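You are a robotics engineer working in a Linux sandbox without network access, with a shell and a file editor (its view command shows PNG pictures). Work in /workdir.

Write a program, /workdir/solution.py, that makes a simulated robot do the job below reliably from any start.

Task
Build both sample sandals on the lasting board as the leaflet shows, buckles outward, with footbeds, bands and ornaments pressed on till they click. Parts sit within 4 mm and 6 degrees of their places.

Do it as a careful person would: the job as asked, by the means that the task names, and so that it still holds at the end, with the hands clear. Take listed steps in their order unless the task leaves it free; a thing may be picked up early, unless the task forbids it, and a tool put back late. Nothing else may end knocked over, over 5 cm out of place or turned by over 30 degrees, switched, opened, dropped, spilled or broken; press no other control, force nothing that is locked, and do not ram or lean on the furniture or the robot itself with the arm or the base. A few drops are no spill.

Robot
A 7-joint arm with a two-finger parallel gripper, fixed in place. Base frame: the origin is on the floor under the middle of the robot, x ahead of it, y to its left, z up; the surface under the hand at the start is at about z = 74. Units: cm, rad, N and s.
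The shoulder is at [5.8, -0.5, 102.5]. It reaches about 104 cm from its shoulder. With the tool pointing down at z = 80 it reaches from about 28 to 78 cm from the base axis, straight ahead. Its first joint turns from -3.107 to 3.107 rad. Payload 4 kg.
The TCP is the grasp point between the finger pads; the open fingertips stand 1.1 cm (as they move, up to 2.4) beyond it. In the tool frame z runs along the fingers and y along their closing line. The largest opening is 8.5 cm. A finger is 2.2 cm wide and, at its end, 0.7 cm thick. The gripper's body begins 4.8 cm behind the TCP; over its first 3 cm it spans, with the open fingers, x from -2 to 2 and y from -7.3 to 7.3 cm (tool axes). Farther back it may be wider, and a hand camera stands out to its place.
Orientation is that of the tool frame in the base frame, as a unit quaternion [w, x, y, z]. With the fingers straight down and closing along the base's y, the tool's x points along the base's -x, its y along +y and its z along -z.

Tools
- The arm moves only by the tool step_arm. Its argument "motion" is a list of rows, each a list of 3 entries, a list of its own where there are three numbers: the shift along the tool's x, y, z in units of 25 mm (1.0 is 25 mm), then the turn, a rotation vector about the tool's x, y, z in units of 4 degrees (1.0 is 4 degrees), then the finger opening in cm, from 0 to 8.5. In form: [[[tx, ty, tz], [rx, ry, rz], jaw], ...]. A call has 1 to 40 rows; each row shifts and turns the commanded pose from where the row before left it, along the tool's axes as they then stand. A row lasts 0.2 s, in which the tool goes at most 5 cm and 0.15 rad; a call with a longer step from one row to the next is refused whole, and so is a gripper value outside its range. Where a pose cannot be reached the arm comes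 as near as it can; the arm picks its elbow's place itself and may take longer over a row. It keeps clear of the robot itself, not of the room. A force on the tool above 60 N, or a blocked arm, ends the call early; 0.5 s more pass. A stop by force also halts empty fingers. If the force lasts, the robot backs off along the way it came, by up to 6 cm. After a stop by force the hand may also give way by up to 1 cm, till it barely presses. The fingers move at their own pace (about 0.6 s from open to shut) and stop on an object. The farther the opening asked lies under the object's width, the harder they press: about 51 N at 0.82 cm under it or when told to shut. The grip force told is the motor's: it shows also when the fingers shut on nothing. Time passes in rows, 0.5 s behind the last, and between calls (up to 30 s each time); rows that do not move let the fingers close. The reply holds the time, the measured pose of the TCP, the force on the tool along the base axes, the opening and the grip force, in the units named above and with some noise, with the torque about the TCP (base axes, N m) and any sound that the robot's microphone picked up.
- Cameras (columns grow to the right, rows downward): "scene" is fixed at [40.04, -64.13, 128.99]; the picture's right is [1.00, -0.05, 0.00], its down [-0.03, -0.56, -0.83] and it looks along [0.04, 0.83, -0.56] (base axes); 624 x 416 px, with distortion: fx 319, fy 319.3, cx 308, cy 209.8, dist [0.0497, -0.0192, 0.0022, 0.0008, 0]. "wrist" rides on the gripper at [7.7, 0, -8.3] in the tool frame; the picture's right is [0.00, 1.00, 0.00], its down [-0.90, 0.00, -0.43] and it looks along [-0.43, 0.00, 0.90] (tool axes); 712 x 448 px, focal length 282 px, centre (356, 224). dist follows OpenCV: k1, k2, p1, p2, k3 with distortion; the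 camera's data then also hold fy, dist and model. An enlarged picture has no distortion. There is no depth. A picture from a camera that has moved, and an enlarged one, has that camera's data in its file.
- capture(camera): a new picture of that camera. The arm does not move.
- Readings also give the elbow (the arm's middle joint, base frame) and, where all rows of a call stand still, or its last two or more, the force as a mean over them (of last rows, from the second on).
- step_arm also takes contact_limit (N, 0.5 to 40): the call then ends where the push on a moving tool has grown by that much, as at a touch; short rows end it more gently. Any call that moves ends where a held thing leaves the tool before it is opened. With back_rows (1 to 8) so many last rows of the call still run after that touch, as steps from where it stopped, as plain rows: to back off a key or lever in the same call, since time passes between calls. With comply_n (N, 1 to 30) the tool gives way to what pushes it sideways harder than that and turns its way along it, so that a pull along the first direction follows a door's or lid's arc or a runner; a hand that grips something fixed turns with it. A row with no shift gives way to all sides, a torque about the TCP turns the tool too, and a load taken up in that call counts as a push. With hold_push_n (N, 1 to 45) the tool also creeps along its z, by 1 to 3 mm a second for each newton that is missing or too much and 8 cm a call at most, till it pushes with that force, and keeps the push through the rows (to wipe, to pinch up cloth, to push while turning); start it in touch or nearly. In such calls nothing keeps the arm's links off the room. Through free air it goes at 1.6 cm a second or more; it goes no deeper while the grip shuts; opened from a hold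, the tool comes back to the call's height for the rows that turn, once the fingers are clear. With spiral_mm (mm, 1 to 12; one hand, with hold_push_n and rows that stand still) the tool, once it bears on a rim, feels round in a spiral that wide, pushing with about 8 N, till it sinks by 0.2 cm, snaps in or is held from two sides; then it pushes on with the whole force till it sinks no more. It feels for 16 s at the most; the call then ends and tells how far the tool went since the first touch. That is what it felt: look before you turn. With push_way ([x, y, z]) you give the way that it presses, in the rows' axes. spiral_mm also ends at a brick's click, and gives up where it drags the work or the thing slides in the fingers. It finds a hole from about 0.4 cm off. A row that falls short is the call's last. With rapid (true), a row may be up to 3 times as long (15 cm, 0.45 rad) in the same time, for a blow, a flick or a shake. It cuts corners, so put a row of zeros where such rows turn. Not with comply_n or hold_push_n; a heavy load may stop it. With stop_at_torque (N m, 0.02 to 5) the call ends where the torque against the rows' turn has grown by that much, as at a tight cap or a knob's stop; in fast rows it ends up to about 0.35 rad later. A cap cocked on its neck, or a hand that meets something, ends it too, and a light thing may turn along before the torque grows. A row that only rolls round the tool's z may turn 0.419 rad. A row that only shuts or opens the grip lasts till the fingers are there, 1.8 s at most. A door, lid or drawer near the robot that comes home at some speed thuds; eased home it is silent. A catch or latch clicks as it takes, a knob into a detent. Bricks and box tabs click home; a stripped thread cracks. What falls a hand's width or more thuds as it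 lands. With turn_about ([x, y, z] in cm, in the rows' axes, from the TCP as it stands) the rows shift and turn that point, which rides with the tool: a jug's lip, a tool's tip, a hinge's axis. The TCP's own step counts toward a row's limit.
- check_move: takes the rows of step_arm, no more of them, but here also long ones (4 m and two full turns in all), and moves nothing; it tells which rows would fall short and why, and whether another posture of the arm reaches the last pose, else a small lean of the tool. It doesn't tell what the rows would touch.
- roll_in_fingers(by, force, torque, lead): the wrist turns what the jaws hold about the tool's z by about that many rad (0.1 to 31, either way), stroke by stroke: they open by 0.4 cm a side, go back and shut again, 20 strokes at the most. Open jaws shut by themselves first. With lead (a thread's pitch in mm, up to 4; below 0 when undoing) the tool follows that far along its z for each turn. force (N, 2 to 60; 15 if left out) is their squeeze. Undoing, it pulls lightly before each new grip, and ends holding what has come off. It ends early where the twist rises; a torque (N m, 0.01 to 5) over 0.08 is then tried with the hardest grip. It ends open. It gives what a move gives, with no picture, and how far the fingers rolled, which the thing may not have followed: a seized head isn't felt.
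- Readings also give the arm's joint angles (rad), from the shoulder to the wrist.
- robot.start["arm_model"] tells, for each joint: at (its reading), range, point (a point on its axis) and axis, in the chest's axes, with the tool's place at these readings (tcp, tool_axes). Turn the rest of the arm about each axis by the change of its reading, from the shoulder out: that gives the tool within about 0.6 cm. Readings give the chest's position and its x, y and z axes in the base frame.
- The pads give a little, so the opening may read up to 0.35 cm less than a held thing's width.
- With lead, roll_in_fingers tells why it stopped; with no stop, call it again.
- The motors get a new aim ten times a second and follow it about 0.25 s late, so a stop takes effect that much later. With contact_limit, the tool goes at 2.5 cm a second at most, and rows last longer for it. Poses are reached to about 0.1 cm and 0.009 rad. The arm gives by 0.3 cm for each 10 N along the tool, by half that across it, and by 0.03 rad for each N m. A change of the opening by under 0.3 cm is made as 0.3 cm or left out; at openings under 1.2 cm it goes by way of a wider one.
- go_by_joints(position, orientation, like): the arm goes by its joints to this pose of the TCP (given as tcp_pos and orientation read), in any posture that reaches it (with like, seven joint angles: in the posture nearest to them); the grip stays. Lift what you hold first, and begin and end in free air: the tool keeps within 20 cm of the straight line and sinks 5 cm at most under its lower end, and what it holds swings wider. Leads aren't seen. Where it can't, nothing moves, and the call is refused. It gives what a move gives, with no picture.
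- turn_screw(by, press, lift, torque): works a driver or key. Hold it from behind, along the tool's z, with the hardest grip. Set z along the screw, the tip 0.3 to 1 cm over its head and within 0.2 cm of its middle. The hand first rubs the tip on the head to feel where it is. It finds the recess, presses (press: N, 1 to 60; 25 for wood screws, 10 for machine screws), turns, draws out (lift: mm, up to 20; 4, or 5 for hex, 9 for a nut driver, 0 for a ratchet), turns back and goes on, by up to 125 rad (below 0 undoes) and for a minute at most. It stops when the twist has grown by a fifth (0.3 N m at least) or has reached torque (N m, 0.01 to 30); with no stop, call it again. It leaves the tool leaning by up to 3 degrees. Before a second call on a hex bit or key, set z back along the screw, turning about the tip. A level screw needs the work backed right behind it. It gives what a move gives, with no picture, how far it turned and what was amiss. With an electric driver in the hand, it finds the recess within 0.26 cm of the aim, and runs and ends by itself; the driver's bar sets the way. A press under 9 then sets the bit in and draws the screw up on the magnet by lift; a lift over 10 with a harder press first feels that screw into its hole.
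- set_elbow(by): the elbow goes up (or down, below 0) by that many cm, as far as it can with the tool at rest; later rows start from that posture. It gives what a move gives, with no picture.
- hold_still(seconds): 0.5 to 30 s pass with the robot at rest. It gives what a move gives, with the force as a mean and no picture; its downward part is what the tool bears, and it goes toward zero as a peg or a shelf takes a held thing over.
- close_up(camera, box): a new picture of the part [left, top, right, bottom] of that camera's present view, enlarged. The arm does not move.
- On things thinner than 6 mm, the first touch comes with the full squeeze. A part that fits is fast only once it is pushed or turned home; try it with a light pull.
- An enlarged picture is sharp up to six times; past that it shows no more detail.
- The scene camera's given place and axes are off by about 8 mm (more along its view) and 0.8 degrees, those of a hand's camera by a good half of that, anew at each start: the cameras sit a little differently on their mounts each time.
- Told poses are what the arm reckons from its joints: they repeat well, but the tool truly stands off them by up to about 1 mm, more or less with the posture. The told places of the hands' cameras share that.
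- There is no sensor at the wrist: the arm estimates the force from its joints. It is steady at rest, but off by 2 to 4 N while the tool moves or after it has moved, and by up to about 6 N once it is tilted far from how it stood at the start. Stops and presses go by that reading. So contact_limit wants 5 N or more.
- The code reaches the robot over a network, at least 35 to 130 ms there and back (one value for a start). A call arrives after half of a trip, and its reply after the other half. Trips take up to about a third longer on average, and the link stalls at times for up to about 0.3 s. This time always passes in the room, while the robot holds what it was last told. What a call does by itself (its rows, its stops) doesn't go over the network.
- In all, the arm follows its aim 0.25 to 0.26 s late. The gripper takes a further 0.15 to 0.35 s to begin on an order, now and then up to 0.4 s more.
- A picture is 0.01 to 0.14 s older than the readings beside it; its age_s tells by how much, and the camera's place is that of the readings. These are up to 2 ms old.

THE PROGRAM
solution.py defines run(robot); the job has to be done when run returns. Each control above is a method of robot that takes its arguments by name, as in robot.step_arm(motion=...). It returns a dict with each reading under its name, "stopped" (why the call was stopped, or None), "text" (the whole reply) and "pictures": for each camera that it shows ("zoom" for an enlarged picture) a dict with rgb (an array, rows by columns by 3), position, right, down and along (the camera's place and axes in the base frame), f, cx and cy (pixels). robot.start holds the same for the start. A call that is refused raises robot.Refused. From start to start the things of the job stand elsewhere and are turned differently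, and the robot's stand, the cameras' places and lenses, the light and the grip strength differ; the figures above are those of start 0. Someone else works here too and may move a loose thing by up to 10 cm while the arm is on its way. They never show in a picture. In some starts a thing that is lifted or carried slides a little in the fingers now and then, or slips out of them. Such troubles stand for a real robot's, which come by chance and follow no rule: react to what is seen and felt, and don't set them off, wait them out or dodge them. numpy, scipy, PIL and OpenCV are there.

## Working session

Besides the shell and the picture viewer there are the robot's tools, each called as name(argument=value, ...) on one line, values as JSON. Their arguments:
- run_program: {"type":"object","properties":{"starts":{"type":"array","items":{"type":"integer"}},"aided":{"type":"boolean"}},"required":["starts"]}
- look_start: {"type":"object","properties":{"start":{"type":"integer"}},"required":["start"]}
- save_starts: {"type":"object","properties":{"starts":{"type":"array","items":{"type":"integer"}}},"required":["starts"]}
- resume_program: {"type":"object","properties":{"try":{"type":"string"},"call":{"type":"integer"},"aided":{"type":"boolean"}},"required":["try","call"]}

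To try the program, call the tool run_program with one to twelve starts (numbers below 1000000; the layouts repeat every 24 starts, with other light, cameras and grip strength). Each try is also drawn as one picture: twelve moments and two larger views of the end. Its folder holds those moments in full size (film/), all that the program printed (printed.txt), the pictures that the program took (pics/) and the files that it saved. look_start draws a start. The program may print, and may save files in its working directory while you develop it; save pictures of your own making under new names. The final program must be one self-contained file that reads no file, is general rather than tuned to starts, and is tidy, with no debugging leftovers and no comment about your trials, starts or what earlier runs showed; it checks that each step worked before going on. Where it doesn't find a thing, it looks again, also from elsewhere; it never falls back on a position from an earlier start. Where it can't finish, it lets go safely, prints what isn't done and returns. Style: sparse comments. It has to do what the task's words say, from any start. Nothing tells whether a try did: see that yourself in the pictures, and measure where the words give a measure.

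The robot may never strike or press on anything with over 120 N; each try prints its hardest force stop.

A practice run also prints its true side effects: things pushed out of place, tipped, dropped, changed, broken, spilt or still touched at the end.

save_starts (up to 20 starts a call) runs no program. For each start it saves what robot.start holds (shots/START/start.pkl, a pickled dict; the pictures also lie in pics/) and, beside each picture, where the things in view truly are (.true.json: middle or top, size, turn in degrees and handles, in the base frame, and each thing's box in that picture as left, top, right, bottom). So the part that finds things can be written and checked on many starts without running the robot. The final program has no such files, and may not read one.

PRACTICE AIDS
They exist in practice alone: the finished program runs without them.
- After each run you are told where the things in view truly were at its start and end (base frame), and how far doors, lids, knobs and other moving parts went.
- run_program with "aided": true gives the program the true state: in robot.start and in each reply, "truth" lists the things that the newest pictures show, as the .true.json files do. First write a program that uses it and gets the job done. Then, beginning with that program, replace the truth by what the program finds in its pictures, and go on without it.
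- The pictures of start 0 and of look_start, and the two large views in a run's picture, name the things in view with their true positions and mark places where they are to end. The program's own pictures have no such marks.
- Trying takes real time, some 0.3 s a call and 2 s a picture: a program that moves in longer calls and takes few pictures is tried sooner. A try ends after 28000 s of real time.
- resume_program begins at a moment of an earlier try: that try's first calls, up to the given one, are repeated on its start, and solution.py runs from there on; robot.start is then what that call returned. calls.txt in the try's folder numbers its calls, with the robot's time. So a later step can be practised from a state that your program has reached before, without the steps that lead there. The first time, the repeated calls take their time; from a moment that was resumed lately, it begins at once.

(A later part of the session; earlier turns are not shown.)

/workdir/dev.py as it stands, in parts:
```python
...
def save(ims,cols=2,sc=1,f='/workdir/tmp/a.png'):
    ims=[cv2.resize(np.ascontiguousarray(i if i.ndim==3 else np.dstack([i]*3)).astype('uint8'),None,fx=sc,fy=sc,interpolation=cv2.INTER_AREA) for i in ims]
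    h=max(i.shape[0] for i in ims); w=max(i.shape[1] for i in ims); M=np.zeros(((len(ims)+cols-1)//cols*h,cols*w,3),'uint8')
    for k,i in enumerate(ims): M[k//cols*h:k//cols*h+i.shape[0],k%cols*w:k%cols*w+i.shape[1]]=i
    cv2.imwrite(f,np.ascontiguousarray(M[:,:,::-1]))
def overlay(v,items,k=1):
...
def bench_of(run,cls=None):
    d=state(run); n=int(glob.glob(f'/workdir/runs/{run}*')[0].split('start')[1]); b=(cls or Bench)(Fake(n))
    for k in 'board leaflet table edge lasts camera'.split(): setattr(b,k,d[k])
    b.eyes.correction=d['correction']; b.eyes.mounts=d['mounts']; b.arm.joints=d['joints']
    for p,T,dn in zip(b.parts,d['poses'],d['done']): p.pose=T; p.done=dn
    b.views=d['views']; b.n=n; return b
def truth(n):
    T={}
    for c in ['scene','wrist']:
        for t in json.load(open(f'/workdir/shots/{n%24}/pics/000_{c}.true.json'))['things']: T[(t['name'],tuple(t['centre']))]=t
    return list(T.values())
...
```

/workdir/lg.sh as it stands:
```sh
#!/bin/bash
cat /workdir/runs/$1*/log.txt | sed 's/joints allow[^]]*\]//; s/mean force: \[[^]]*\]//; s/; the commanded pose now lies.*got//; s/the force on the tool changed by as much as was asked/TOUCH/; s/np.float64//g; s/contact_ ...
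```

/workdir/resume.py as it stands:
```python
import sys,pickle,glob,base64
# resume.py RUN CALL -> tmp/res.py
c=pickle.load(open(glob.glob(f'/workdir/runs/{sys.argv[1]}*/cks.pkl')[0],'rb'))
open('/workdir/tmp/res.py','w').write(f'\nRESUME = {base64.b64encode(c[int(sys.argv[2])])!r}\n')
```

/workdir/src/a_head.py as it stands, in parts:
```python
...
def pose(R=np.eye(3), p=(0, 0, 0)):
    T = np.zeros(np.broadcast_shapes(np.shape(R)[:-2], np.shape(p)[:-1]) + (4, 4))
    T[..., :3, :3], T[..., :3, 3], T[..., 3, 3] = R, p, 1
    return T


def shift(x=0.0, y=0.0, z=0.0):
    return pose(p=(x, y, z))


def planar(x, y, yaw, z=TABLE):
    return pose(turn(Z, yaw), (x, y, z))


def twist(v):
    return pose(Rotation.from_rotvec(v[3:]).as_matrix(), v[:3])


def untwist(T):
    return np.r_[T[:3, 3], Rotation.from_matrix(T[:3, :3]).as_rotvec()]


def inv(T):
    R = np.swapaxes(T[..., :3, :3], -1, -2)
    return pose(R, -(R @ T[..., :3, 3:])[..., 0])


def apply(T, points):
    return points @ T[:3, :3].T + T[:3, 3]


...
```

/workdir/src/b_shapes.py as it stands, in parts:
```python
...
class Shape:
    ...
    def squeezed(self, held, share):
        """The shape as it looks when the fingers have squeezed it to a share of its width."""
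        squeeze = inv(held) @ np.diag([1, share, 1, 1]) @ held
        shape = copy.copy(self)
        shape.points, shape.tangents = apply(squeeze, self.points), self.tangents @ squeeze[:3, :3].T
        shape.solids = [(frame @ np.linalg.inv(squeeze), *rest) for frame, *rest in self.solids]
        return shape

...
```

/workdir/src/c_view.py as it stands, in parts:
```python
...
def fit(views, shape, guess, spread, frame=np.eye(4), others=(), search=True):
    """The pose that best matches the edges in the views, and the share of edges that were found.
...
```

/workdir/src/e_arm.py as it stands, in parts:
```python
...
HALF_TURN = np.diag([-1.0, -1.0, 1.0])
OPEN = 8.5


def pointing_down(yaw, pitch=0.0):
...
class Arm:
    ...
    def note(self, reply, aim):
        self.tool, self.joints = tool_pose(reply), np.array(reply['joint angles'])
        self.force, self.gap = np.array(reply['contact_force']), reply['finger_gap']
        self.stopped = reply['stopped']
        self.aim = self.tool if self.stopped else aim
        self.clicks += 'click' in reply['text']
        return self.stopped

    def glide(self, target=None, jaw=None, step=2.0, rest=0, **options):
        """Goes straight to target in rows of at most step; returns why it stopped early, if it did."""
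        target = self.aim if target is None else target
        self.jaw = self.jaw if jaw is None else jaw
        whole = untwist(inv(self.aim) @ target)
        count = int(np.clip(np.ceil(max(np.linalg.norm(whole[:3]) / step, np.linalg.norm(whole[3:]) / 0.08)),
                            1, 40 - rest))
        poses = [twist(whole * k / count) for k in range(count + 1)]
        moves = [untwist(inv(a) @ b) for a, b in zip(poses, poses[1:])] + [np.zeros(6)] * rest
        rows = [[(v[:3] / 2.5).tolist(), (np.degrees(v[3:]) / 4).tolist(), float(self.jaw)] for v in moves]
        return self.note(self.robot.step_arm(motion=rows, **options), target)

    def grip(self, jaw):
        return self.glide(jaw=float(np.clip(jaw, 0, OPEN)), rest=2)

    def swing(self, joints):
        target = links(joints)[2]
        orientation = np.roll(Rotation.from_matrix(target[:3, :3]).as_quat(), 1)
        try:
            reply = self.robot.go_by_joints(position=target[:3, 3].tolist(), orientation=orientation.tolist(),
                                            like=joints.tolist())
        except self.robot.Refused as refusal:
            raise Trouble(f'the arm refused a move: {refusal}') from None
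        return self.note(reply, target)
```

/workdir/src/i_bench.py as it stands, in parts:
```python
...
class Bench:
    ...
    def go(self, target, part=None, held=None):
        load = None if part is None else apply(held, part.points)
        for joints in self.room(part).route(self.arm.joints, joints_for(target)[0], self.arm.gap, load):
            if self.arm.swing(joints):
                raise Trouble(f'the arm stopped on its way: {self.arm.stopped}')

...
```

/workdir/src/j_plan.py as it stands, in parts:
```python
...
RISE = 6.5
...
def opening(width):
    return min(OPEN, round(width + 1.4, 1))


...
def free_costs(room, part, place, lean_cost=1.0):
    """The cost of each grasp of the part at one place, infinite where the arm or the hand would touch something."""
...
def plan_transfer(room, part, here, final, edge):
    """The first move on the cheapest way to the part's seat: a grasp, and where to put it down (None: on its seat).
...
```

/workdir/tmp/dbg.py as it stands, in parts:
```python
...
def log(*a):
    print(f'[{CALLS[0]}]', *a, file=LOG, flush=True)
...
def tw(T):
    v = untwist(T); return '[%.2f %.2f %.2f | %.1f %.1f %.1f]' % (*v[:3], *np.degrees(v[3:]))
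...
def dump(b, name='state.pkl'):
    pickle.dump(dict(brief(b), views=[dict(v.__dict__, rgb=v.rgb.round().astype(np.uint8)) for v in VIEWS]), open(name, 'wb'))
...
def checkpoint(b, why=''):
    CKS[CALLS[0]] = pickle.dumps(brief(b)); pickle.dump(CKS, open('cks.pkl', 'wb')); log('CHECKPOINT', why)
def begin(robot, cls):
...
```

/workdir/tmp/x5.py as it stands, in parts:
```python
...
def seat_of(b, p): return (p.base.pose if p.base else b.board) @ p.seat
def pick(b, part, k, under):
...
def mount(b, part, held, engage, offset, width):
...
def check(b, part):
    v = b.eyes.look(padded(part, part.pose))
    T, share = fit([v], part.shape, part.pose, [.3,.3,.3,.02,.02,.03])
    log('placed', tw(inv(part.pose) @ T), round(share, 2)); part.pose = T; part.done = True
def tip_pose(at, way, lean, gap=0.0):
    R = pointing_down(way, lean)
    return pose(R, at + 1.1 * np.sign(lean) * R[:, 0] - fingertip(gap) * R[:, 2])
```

View /workdir/tmp/a.png

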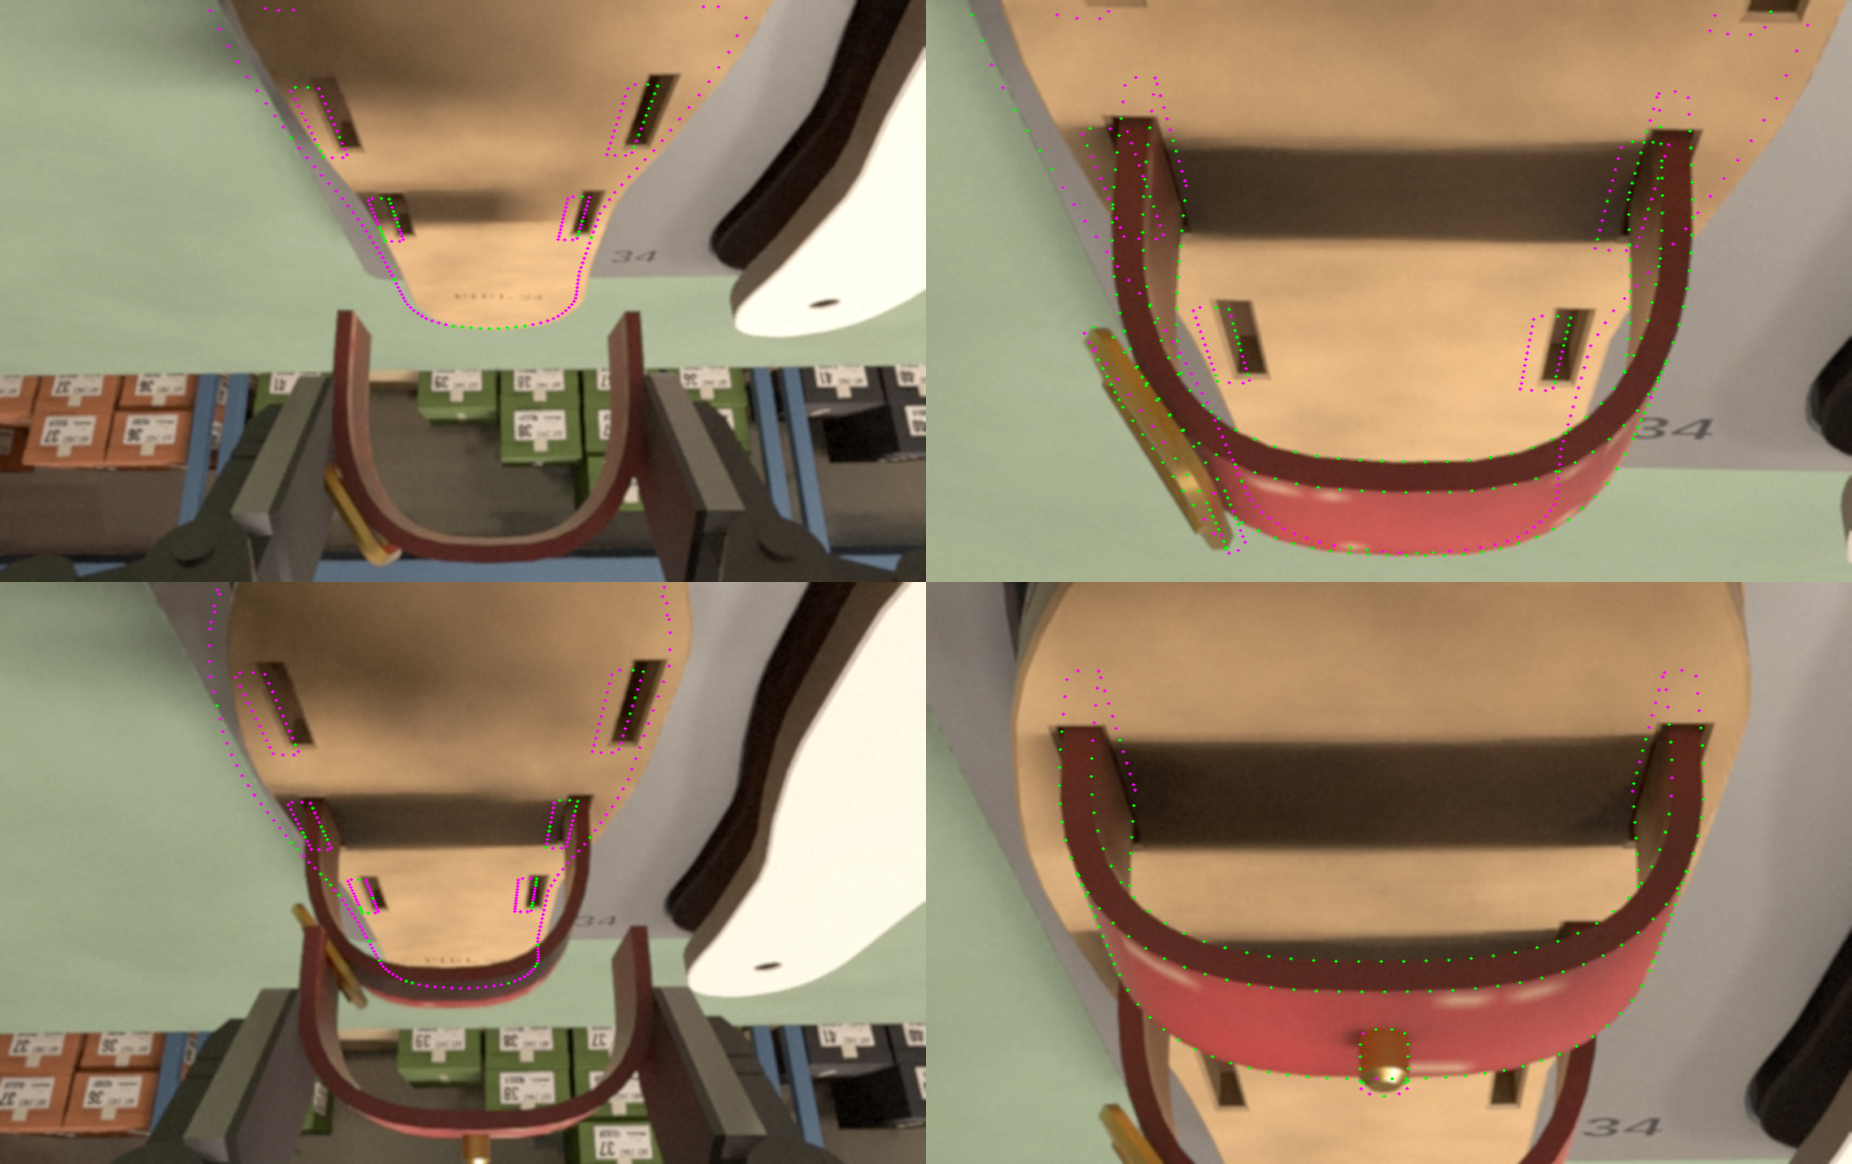

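```bash
cd /workdir
python - <<'EOF'
p='/workdir/src/e_arm.py'; s=open(p).read()
s=s.replace("""        self.aim = self.tool if self.stopped else aim
        self.clicks += 'click' in reply['text']
""","""        self.aim = self.tool if self.stopped else aim
        self.clicks += reply['text'].partition('heard:')[2].count('snap')
""")
s=s.replace("""        return self.note(self.robot.step_arm(motion=rows, **options), target)
""","""        start = self.aim
        if self.note(self.robot.step_arm(motion=rows, **options), target) and 'as far along' in self.stopped:
            done = apply(inv(start), self.tool[:3, 3]) @ whole[:3] / (whole[:3] @ whole[:3] + 1e-6)
            self.aim = start @ twist(whole * np.clip(done, 0, 1))
        return self.stopped
""")
s=s.replace("""    def swing(self""","""    def press(self, limit):
        \"\"\"Pushes straight down, harder and harder, until something clicks; then eases off.\"\"\"
        clicks, start = self.clicks, self.aim
        rest, first = self.free_force, self.tool
        for force in [*np.arange(12, limit, 7.0), limit, limit]:
            missing = force * Z - (self.force - rest)
            aim = shift(*np.clip(-missing * GIVE, -0.7, 0.7)) @ self.aim
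            aim[:3, :3] = first[:3, :3] @ self.tool[:3, :3].T @ aim[:3, :3]
            stopped = self.glide(aim, step=0.25, rest=1)
            log('press', force, (self.tool[:3, 3] - first[:3, 3]).round(2), tw(inv(first) @ self.tool), 'aim', (self.aim[:3, 3] - start[:3, 3]).round(2))  #DEV
            if stopped or self.clicks > clicks or self.tool[2, 3] < first[2, 3] - 1.2:
                break
        self.glide(pose(start[:3, :3], self.tool[:3, 3]), step=1.0)
        return self.clicks > clicks

    def swing(self""")
s=s.replace("OPEN = 8.5\n","OPEN = 8.5\nGIVE = np.array([0.02, 0.02, 0.06])  # cm for each N\n")
open(p,'w').write(s)
EOF
cat > tmp/x6.py <<'EOF'
def run(robot):
    b = begin(robot, Bench); arm = b.arm
    try:
        part = b.parts[8]
        arm.grip(0)
        T = tip_pose(apply(part.pose, np.array([0, 0, 4.44])), np.pi, 0)
        b.go(shift(z=3) @ T)
        arm.glide(shift(z=.6) @ T, rest=1); arm.free_force = arm.force
        arm.glide(shift(z=-.5) @ T, contact_limit=6, step=0.2); log('z', (arm.tool[2, 3] - T[2, 3]).round(2))
        log(arm.press(48))
        arm.glide(shift(z=RISE) @ T); arm.grip(8.5)
        check(b, part); checkpoint(b)
        for i in (14,):
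            part = b.parts[i]
            room = b.room(part)
            c = free_costs(room, part, seat_of(b, part), 2.0); n = len(part.symmetries); final = np.tile(c.reshape(n, -1).min(0), n)
            k, place = plan_transfer(room, part, free_costs(b.room(), part, part.pose), final, b.edge); width = part.widths[k]
            held = pick(b, part, k, (0.5, 1.0))
            goal, held, sym = mount(b, part, held, 0.55, None, width); arm.free_force = arm.force
            arm.glide(shift(z=-0.2) @ goal, contact_limit=6, step=0.15)
            log('stopped at', (arm.tool[:3, 3] - goal[:3, 3]).round(2))
            log(arm.press(45))
            arm.grip(opening(width))
            part.pose = seat_of(b, part) @ sym
            arm.glide(shift(z=RISE) @ goal)
            check(b, part); checkpoint(b)
    finally: dump(b)
EOF
python resume.py 018_start0 229 && ./build.sh tmp/dbg.py tmp/res.py tmp/x5.py tmp/x6.py
```

```text
1472 solution.py
```

resume_program(try="018_start0", call=229)

```text
start 0: the program ran to its end; ended at 457 s after 32 calls; force stops 0; side effects: none; picture: runs/019_start0/film.png
truly, at the start (base frame, cm): left outsole middle [63.0, 10.5, 75.1], turned 92.0 degrees; left midsole middle [72.7, 58.9, 74.5], turned 88.0 degrees; right outsole middle [62.1, 45.8, 75.1], turned 93.0 degrees; right midsole middle [70.6, 0.4, 74.5], turned 90.0 degrees; left footbed middle [62.9, -18.4, 74.5], turned -37.0 degrees; toe band middle [47.1, 7.7, 75.0], turned 7.0 degrees; flower ornament middle [46.6, 44.9, 74.5], turned -92.0 degrees; buckle band middle [41.3, 54.1, 75.0], turned -56.0 degrees; instep band middle [36.6, 1.7, 75.1], turned 54.0 degrees; concho ornament middle [46.0, 15.3, 74.5], turned 112.0 degrees;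 right footbed middle [61.8, 74.9, 74.5], turned 46.0 degrees; toe band middle [43.9, 73.1, 75.0], turned 171.0 degrees; flower ornament middle [45.0, 28.5, 74.5], turned 168.0 degrees; buckle band middle [51.4, -0.9, 75.0], turned -91.0 degrees; instep band middle [46.4, 66.1, 75.1], turned 105.0 degrees; concho ornament middle [50.8, 53.7, 74.5], turned -17.0 degrees
truly, at the end (base frame, cm): left outsole middle [62.1, 22.8, 76.7], turned 90.0 degrees; left midsole middle [62.1, 22.9, 76.9], turned 89.0 degrees; right outsole middle [62.1, 33.4, 76.7], turned 90.0 degrees; right midsole middle [62.0, 33.5, 77.7], turned 91.0 degrees; left footbed middle [62.1, 22.8, 78.0], turned 89.0 degrees; toe band middle [55.5, 23.1, 79.8], turned 89.0 degrees; flower ornament middle [55.5, 23.1, 81.8], turned -91.0 degrees; buckle band middle [59.3, 22.7, 80.1], turned 89.0 degrees; instep band middle [36.6, 1.7, 75.1], turned 54.0 degrees; concho ornament middle [46.0, 15.3, 74.5], turned 112.0 degrees; right footbed middle [56.0, 67.6, 74.5], turned 46.0 degrees; toe band middle [43.9, 73.1, 75.0], turned 171.0 degrees; flower ornament middle [45.0, 28.5, 74.5], turned 168.0 degrees; buckle band middle [51.4, -0.9, 75.0], turned -91.0 degrees; instep band middle [46.4, 66.1, 75.1], turned 105.0 degrees; concho ornament middle [50.8, 53.7, 74.5], turned -17.0 degrees
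```

```bash
cd /workdir && ./lg.sh 019
```

```text
[230]     hold_still 0 {'seconds': 0.5} [54.25, 23.36, 85.92] F [3.0, -2.1, -0.8] gap 7.51 0.1  
[232]  s 3  [54.25, 23.36, 85.92] F [3.0, -2.2, -0.9] gap 0.0 36.7   
[235]  s 3  [59.24, 22.95, 85.41] F [0.5, -0.5, 1.4] gap 0.0 36.1  
[236]  s 6 {'cl': 6} [59.22, 22.97, 84.7] F [0.2, -1.2, 5.7] gap 0.0 36.8  
[236] z -0.11
[237]  s 3  [59.26, 22.99, 84.68] F [-1.4, -1.8, 11.5] gap 0.0 36.7  
[237] press 12.0 [ 0.04  0.02 -0.02] [-0.04 0.02 0.02 | 0.0 0.0 0.0] aim [-0.01 -0.01 -0.46]
[238]  s 4  [59.23, 22.97, 84.58] F [-4.2, -3.4, 19.5] gap 0.0 35.9   heard: snap
[238] press 19.0 [ 0.01  0.   -0.12] [-0.01 -0.00 0.12 | 0.0 -0.2 -0.0] aim [-0.04 -0.04 -1.  ]
[239]  s 2  [59.23, 22.96, 84.6] F [2.3, -0.7, 0.0] gap 0.0 36.9  
[239] True
[240]  s 4  [59.27, 22.93, 91.37] F [3.1, -1.7, -0.9] gap 0.0 36.8  
[241]  s 3  [59.27, 22.99, 91.26] F [2.9, -2.1, -0.2] gap 8.53 0.1   
[242] view 0
[242] placed [0.11 0.18 -0.05 | 0.2 0.0 -0.1] 0.84
[242] CHECKPOINT 
[242] pick left flower grasp [0.   0.   2.57] width 2.7 lean 0.0
[243]  s 3  [59.27, 22.99, 91.26] F [3.0, -2.1, -0.1] gap 4.15 0.0   
[245] view 1
[245] refit (46.45,44.90,74.00 y88.1 t0.0) (46.48,44.87,74.00 y87.8 t0.0) 0.99
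[246]  s 3  [46.46, 44.86, 78.54] F [-0.5, -0.9, -0.1] gap 4.15 0.1  
[247]  s 4 {'cl': 6} [46.45, 44.84, 76.5] F [0.8, -3.0, -1.0] gap 4.15 0.1  
[248] view 2
[248] two views [0.03 -0.00 0.07 | 0.1 0.1 -0.1] 0.94 one [-0.00 -0.02 0.06 | 0.0 0.2 -0.0]
[249]  s 3  [46.45, 44.84, 76.53] F [0.8, -3.0, -0.9] gap 2.61 18.9   
[250]  s 3  [46.45, 44.84, 76.54] F [0.7, -3.0, -0.9] gap 2.61 48.7   
[250] held off by [0.06 -0.02 -0.10 | 0.1 -0.1 0.0]
[251]  s 5  [46.47, 44.84, 83.09] F [1.7, -2.0, 0.2] gap 2.61 48.6  
[253] view 3
[253] in hand moved [0.00 0.09 0.03 | -0.1 -0.2 -0.1] best 0.985 0.9 gap/width 0.967 [(0.47), (0.9), (0.8), (0.74), (0.75), (0.68), (0.54), (0.49)]
[253] base (55.18,23.37,77.85 y-90.9 t0.2) [-0.19 0.30 0.03 | -0.0 -0.0 0.1] 0.88
[254]  s 2  [55.4, 23.19, 87.39] F [0.2, -1.7, -0.5] gap 2.61 48.0  
[255]  s 3  [55.32, 23.21, 84.76] F [1.9, -0.1, 1.1] gap 2.61 48.6  
[255] off goal [0.01 -0.05 0.03 | 0.2 -0.1 -0.2]
[256]  s 8 {'cl': 6} [55.38, 23.17, 83.9] F [-0.3, -1.3, 5.4] gap 2.61 48.2  
[256] stopped at [0.07 0.01 0.06]
[257]  s 3  [55.32, 23.14, 83.8] F [-2.6, -1.9, 10.5] gap 2.61 48.1   heard: snap
[257] press 12.0 [-0.06 -0.03 -0.1 ] [-0.06 0.03 0.10 | 0.0 0.0 0.0] aim [-0.04 -0.02 -0.46]
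[258]  s 1  [55.33, 23.13, 83.81] F [0.6, -0.4, 0.6] gap 2.61 49.0  
[258] True
[259]  s 3  [55.33, 23.13, 83.81] F [0.7, -0.4, 0.0] gap 4.09 0.0   
[260]  s 4  [55.32, 23.12, 90.37] F [-0.2, -2.5, -0.3] gap 4.09 0.1  
[261] view 4
[261] placed [-0.01 -0.03 0.04 | 0.1 0.2 0.2] 0.98
[261] CHECKPOINT 
```

```bash
cd /workdir && cat > tmp/v1.py <<'EOF'
exec(open('/workdir/dev.py').read())
b=bench_of('015'); V=b.views
print([(t['name'],t['size'],t['foot_top_z']) for t in truth(0) if 'left' in t['name'] or 'conc' in t['name']or 'flow' in t['name'] or 'board' in t['name']])
def tw(T):
    v = untwist(T); return '[%.2f %.2f %.2f | %.1f %.1f %.1f]' % (*v[:3], *np.degrees(v[3:]))
for i,vi in ((0,3),(1,7)):
    p=b.parts[i]; v=V[vi]
    B,s=fit([v],b.board_shape,b.board,[.3,.3,.1,.005,.005,.01],others=[(p.shape,p.pose)]); print('board',tw(inv(b.board)@B),round(s,2))
    S=B@p.seat
    for z,pi in ((0,0),(.17,-.016),(.17,.016),(.35,0)):
        T,s=fit([v],p.shape,S@twist([0,0,z,0,pi,0]),[.3,.3,.3,.04,.03,.03]); print(z,pi,tw(inv(S)@T),round(s,2))
for i,a,c,y in ((0,1,2,2),(1,5,6,3)):
    p=b.parts[i]; g=planar(62.85,10.45,np.radians(2)) if i==0 else planar(61.9,45.7,np.radians(3))
    held=inv(V[a].tool)@fit([V[a]],p.shape,g,[.2,.2,.2,.02,.02,.02])[0]
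    for sh in (.84,.85,.86,.87,.88,.89):
        T,s=fit([V[c]],p.shape.squeezed(held,sh),V[c].tool@held,[0.4, 0.2, 0.2, 0.02, 0.08, 0.03],frame=inv(held)); print(sh,tw(inv(V[c].tool)@T@inv(held)),round(s,2))
save([overlay(V[7],[(b.parts[1].shape,b.parts[1].pose)],2),overlay(V[7],[],2)],1)
EOF
python tmp/v1.py
```

```text
[('left outsole', [7.5, 21.8, 2.2], [74.0, 76.2]), ('left midsole', [7.5, 21.8, 1.0], [74.0, 75.0]), ('left footbed', [7.5, 21.8, 1.1], [74.0, 75.1]), ('flower ornament', [2.6, 2.6, 1.0], [74.0, 75.0]), ('concho ornament', [2.4, 2.4, 1.0], [74.0, 75.0]), ('flower ornament', [2.6, 2.6, 1.0], [74.0, 75.0]), ('concho ornament', [2.4, 2.4, 1.0], [74.0, 75.0])]
board [0.06 -0.05 0.02 | 0.0 -0.0 -0.1] 1.0
0 0 [0.06 -0.01 0.06 | -0.1 0.1 -0.9] 0.59
0.17 -0.016 [0.09 0.01 0.20 | -0.0 -0.6 -0.6] 0.55
0.17 0.016 [0.09 -0.01 0.11 | 0.0 -0.0 -0.8] 0.58
0.35 0 [0.11 0.07 0.27 | -0.4 -0.9 -0.2] 0.72
board [0.02 -0.00 -0.02 | 0.0 -0.0 -0.0] 0.88
0 0 [0.03 0.06 0.14 | -0.1 -0.5 -0.9] 0.59
0.17 -0.016 [0.01 0.09 0.30 | -0.1 -1.6 -0.5] 0.74
0.17 0.016 [0.05 0.12 0.14 | 0.3 0.3 0.1] 0.8
0.35 0 [0.04 0.11 0.18 | 0.3 -0.1 0.1] 0.79
0.84 [0.06 0.02 -0.07 | -0.1 -0.6 -0.2] 0.78
0.85 [0.03 0.03 -0.01 | -0.2 -0.3 -0.2] 0.86
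0.86 [0.04 0.03 0.06 | -0.2 -0.3 -0.2] 0.89
0.87 [0.03 0.04 0.11 | -0.2 -0.5 -0.3] 0.88
0.88 [-0.05 0.02 0.05 | 0.0 0.5 -0.5] 0.72
0.89 [-0.07 0.01 0.05 | 0.1 0.8 -0.5] 0.58
0.84 [-0.07 -0.00 -0.06 | -0.0 0.4 0.3] 0.8
0.85 [-0.04 0.02 -0.04 | -0.1 -0.2 0.1] 0.95
0.86 [-0.00 0.03 0.02 | -0.1 -0.7 -0.1] 0.97
0.87 [0.04 0.04 0.08 | -0.1 -1.3 -0.3] 0.87
0.88 [0.08 0.07 0.10 | -0.1 -2.0 -0.4] 0.77
0.89 [-0.02 0.06 0.08 | 0.0 -1.7 -0.8] 0.64
```

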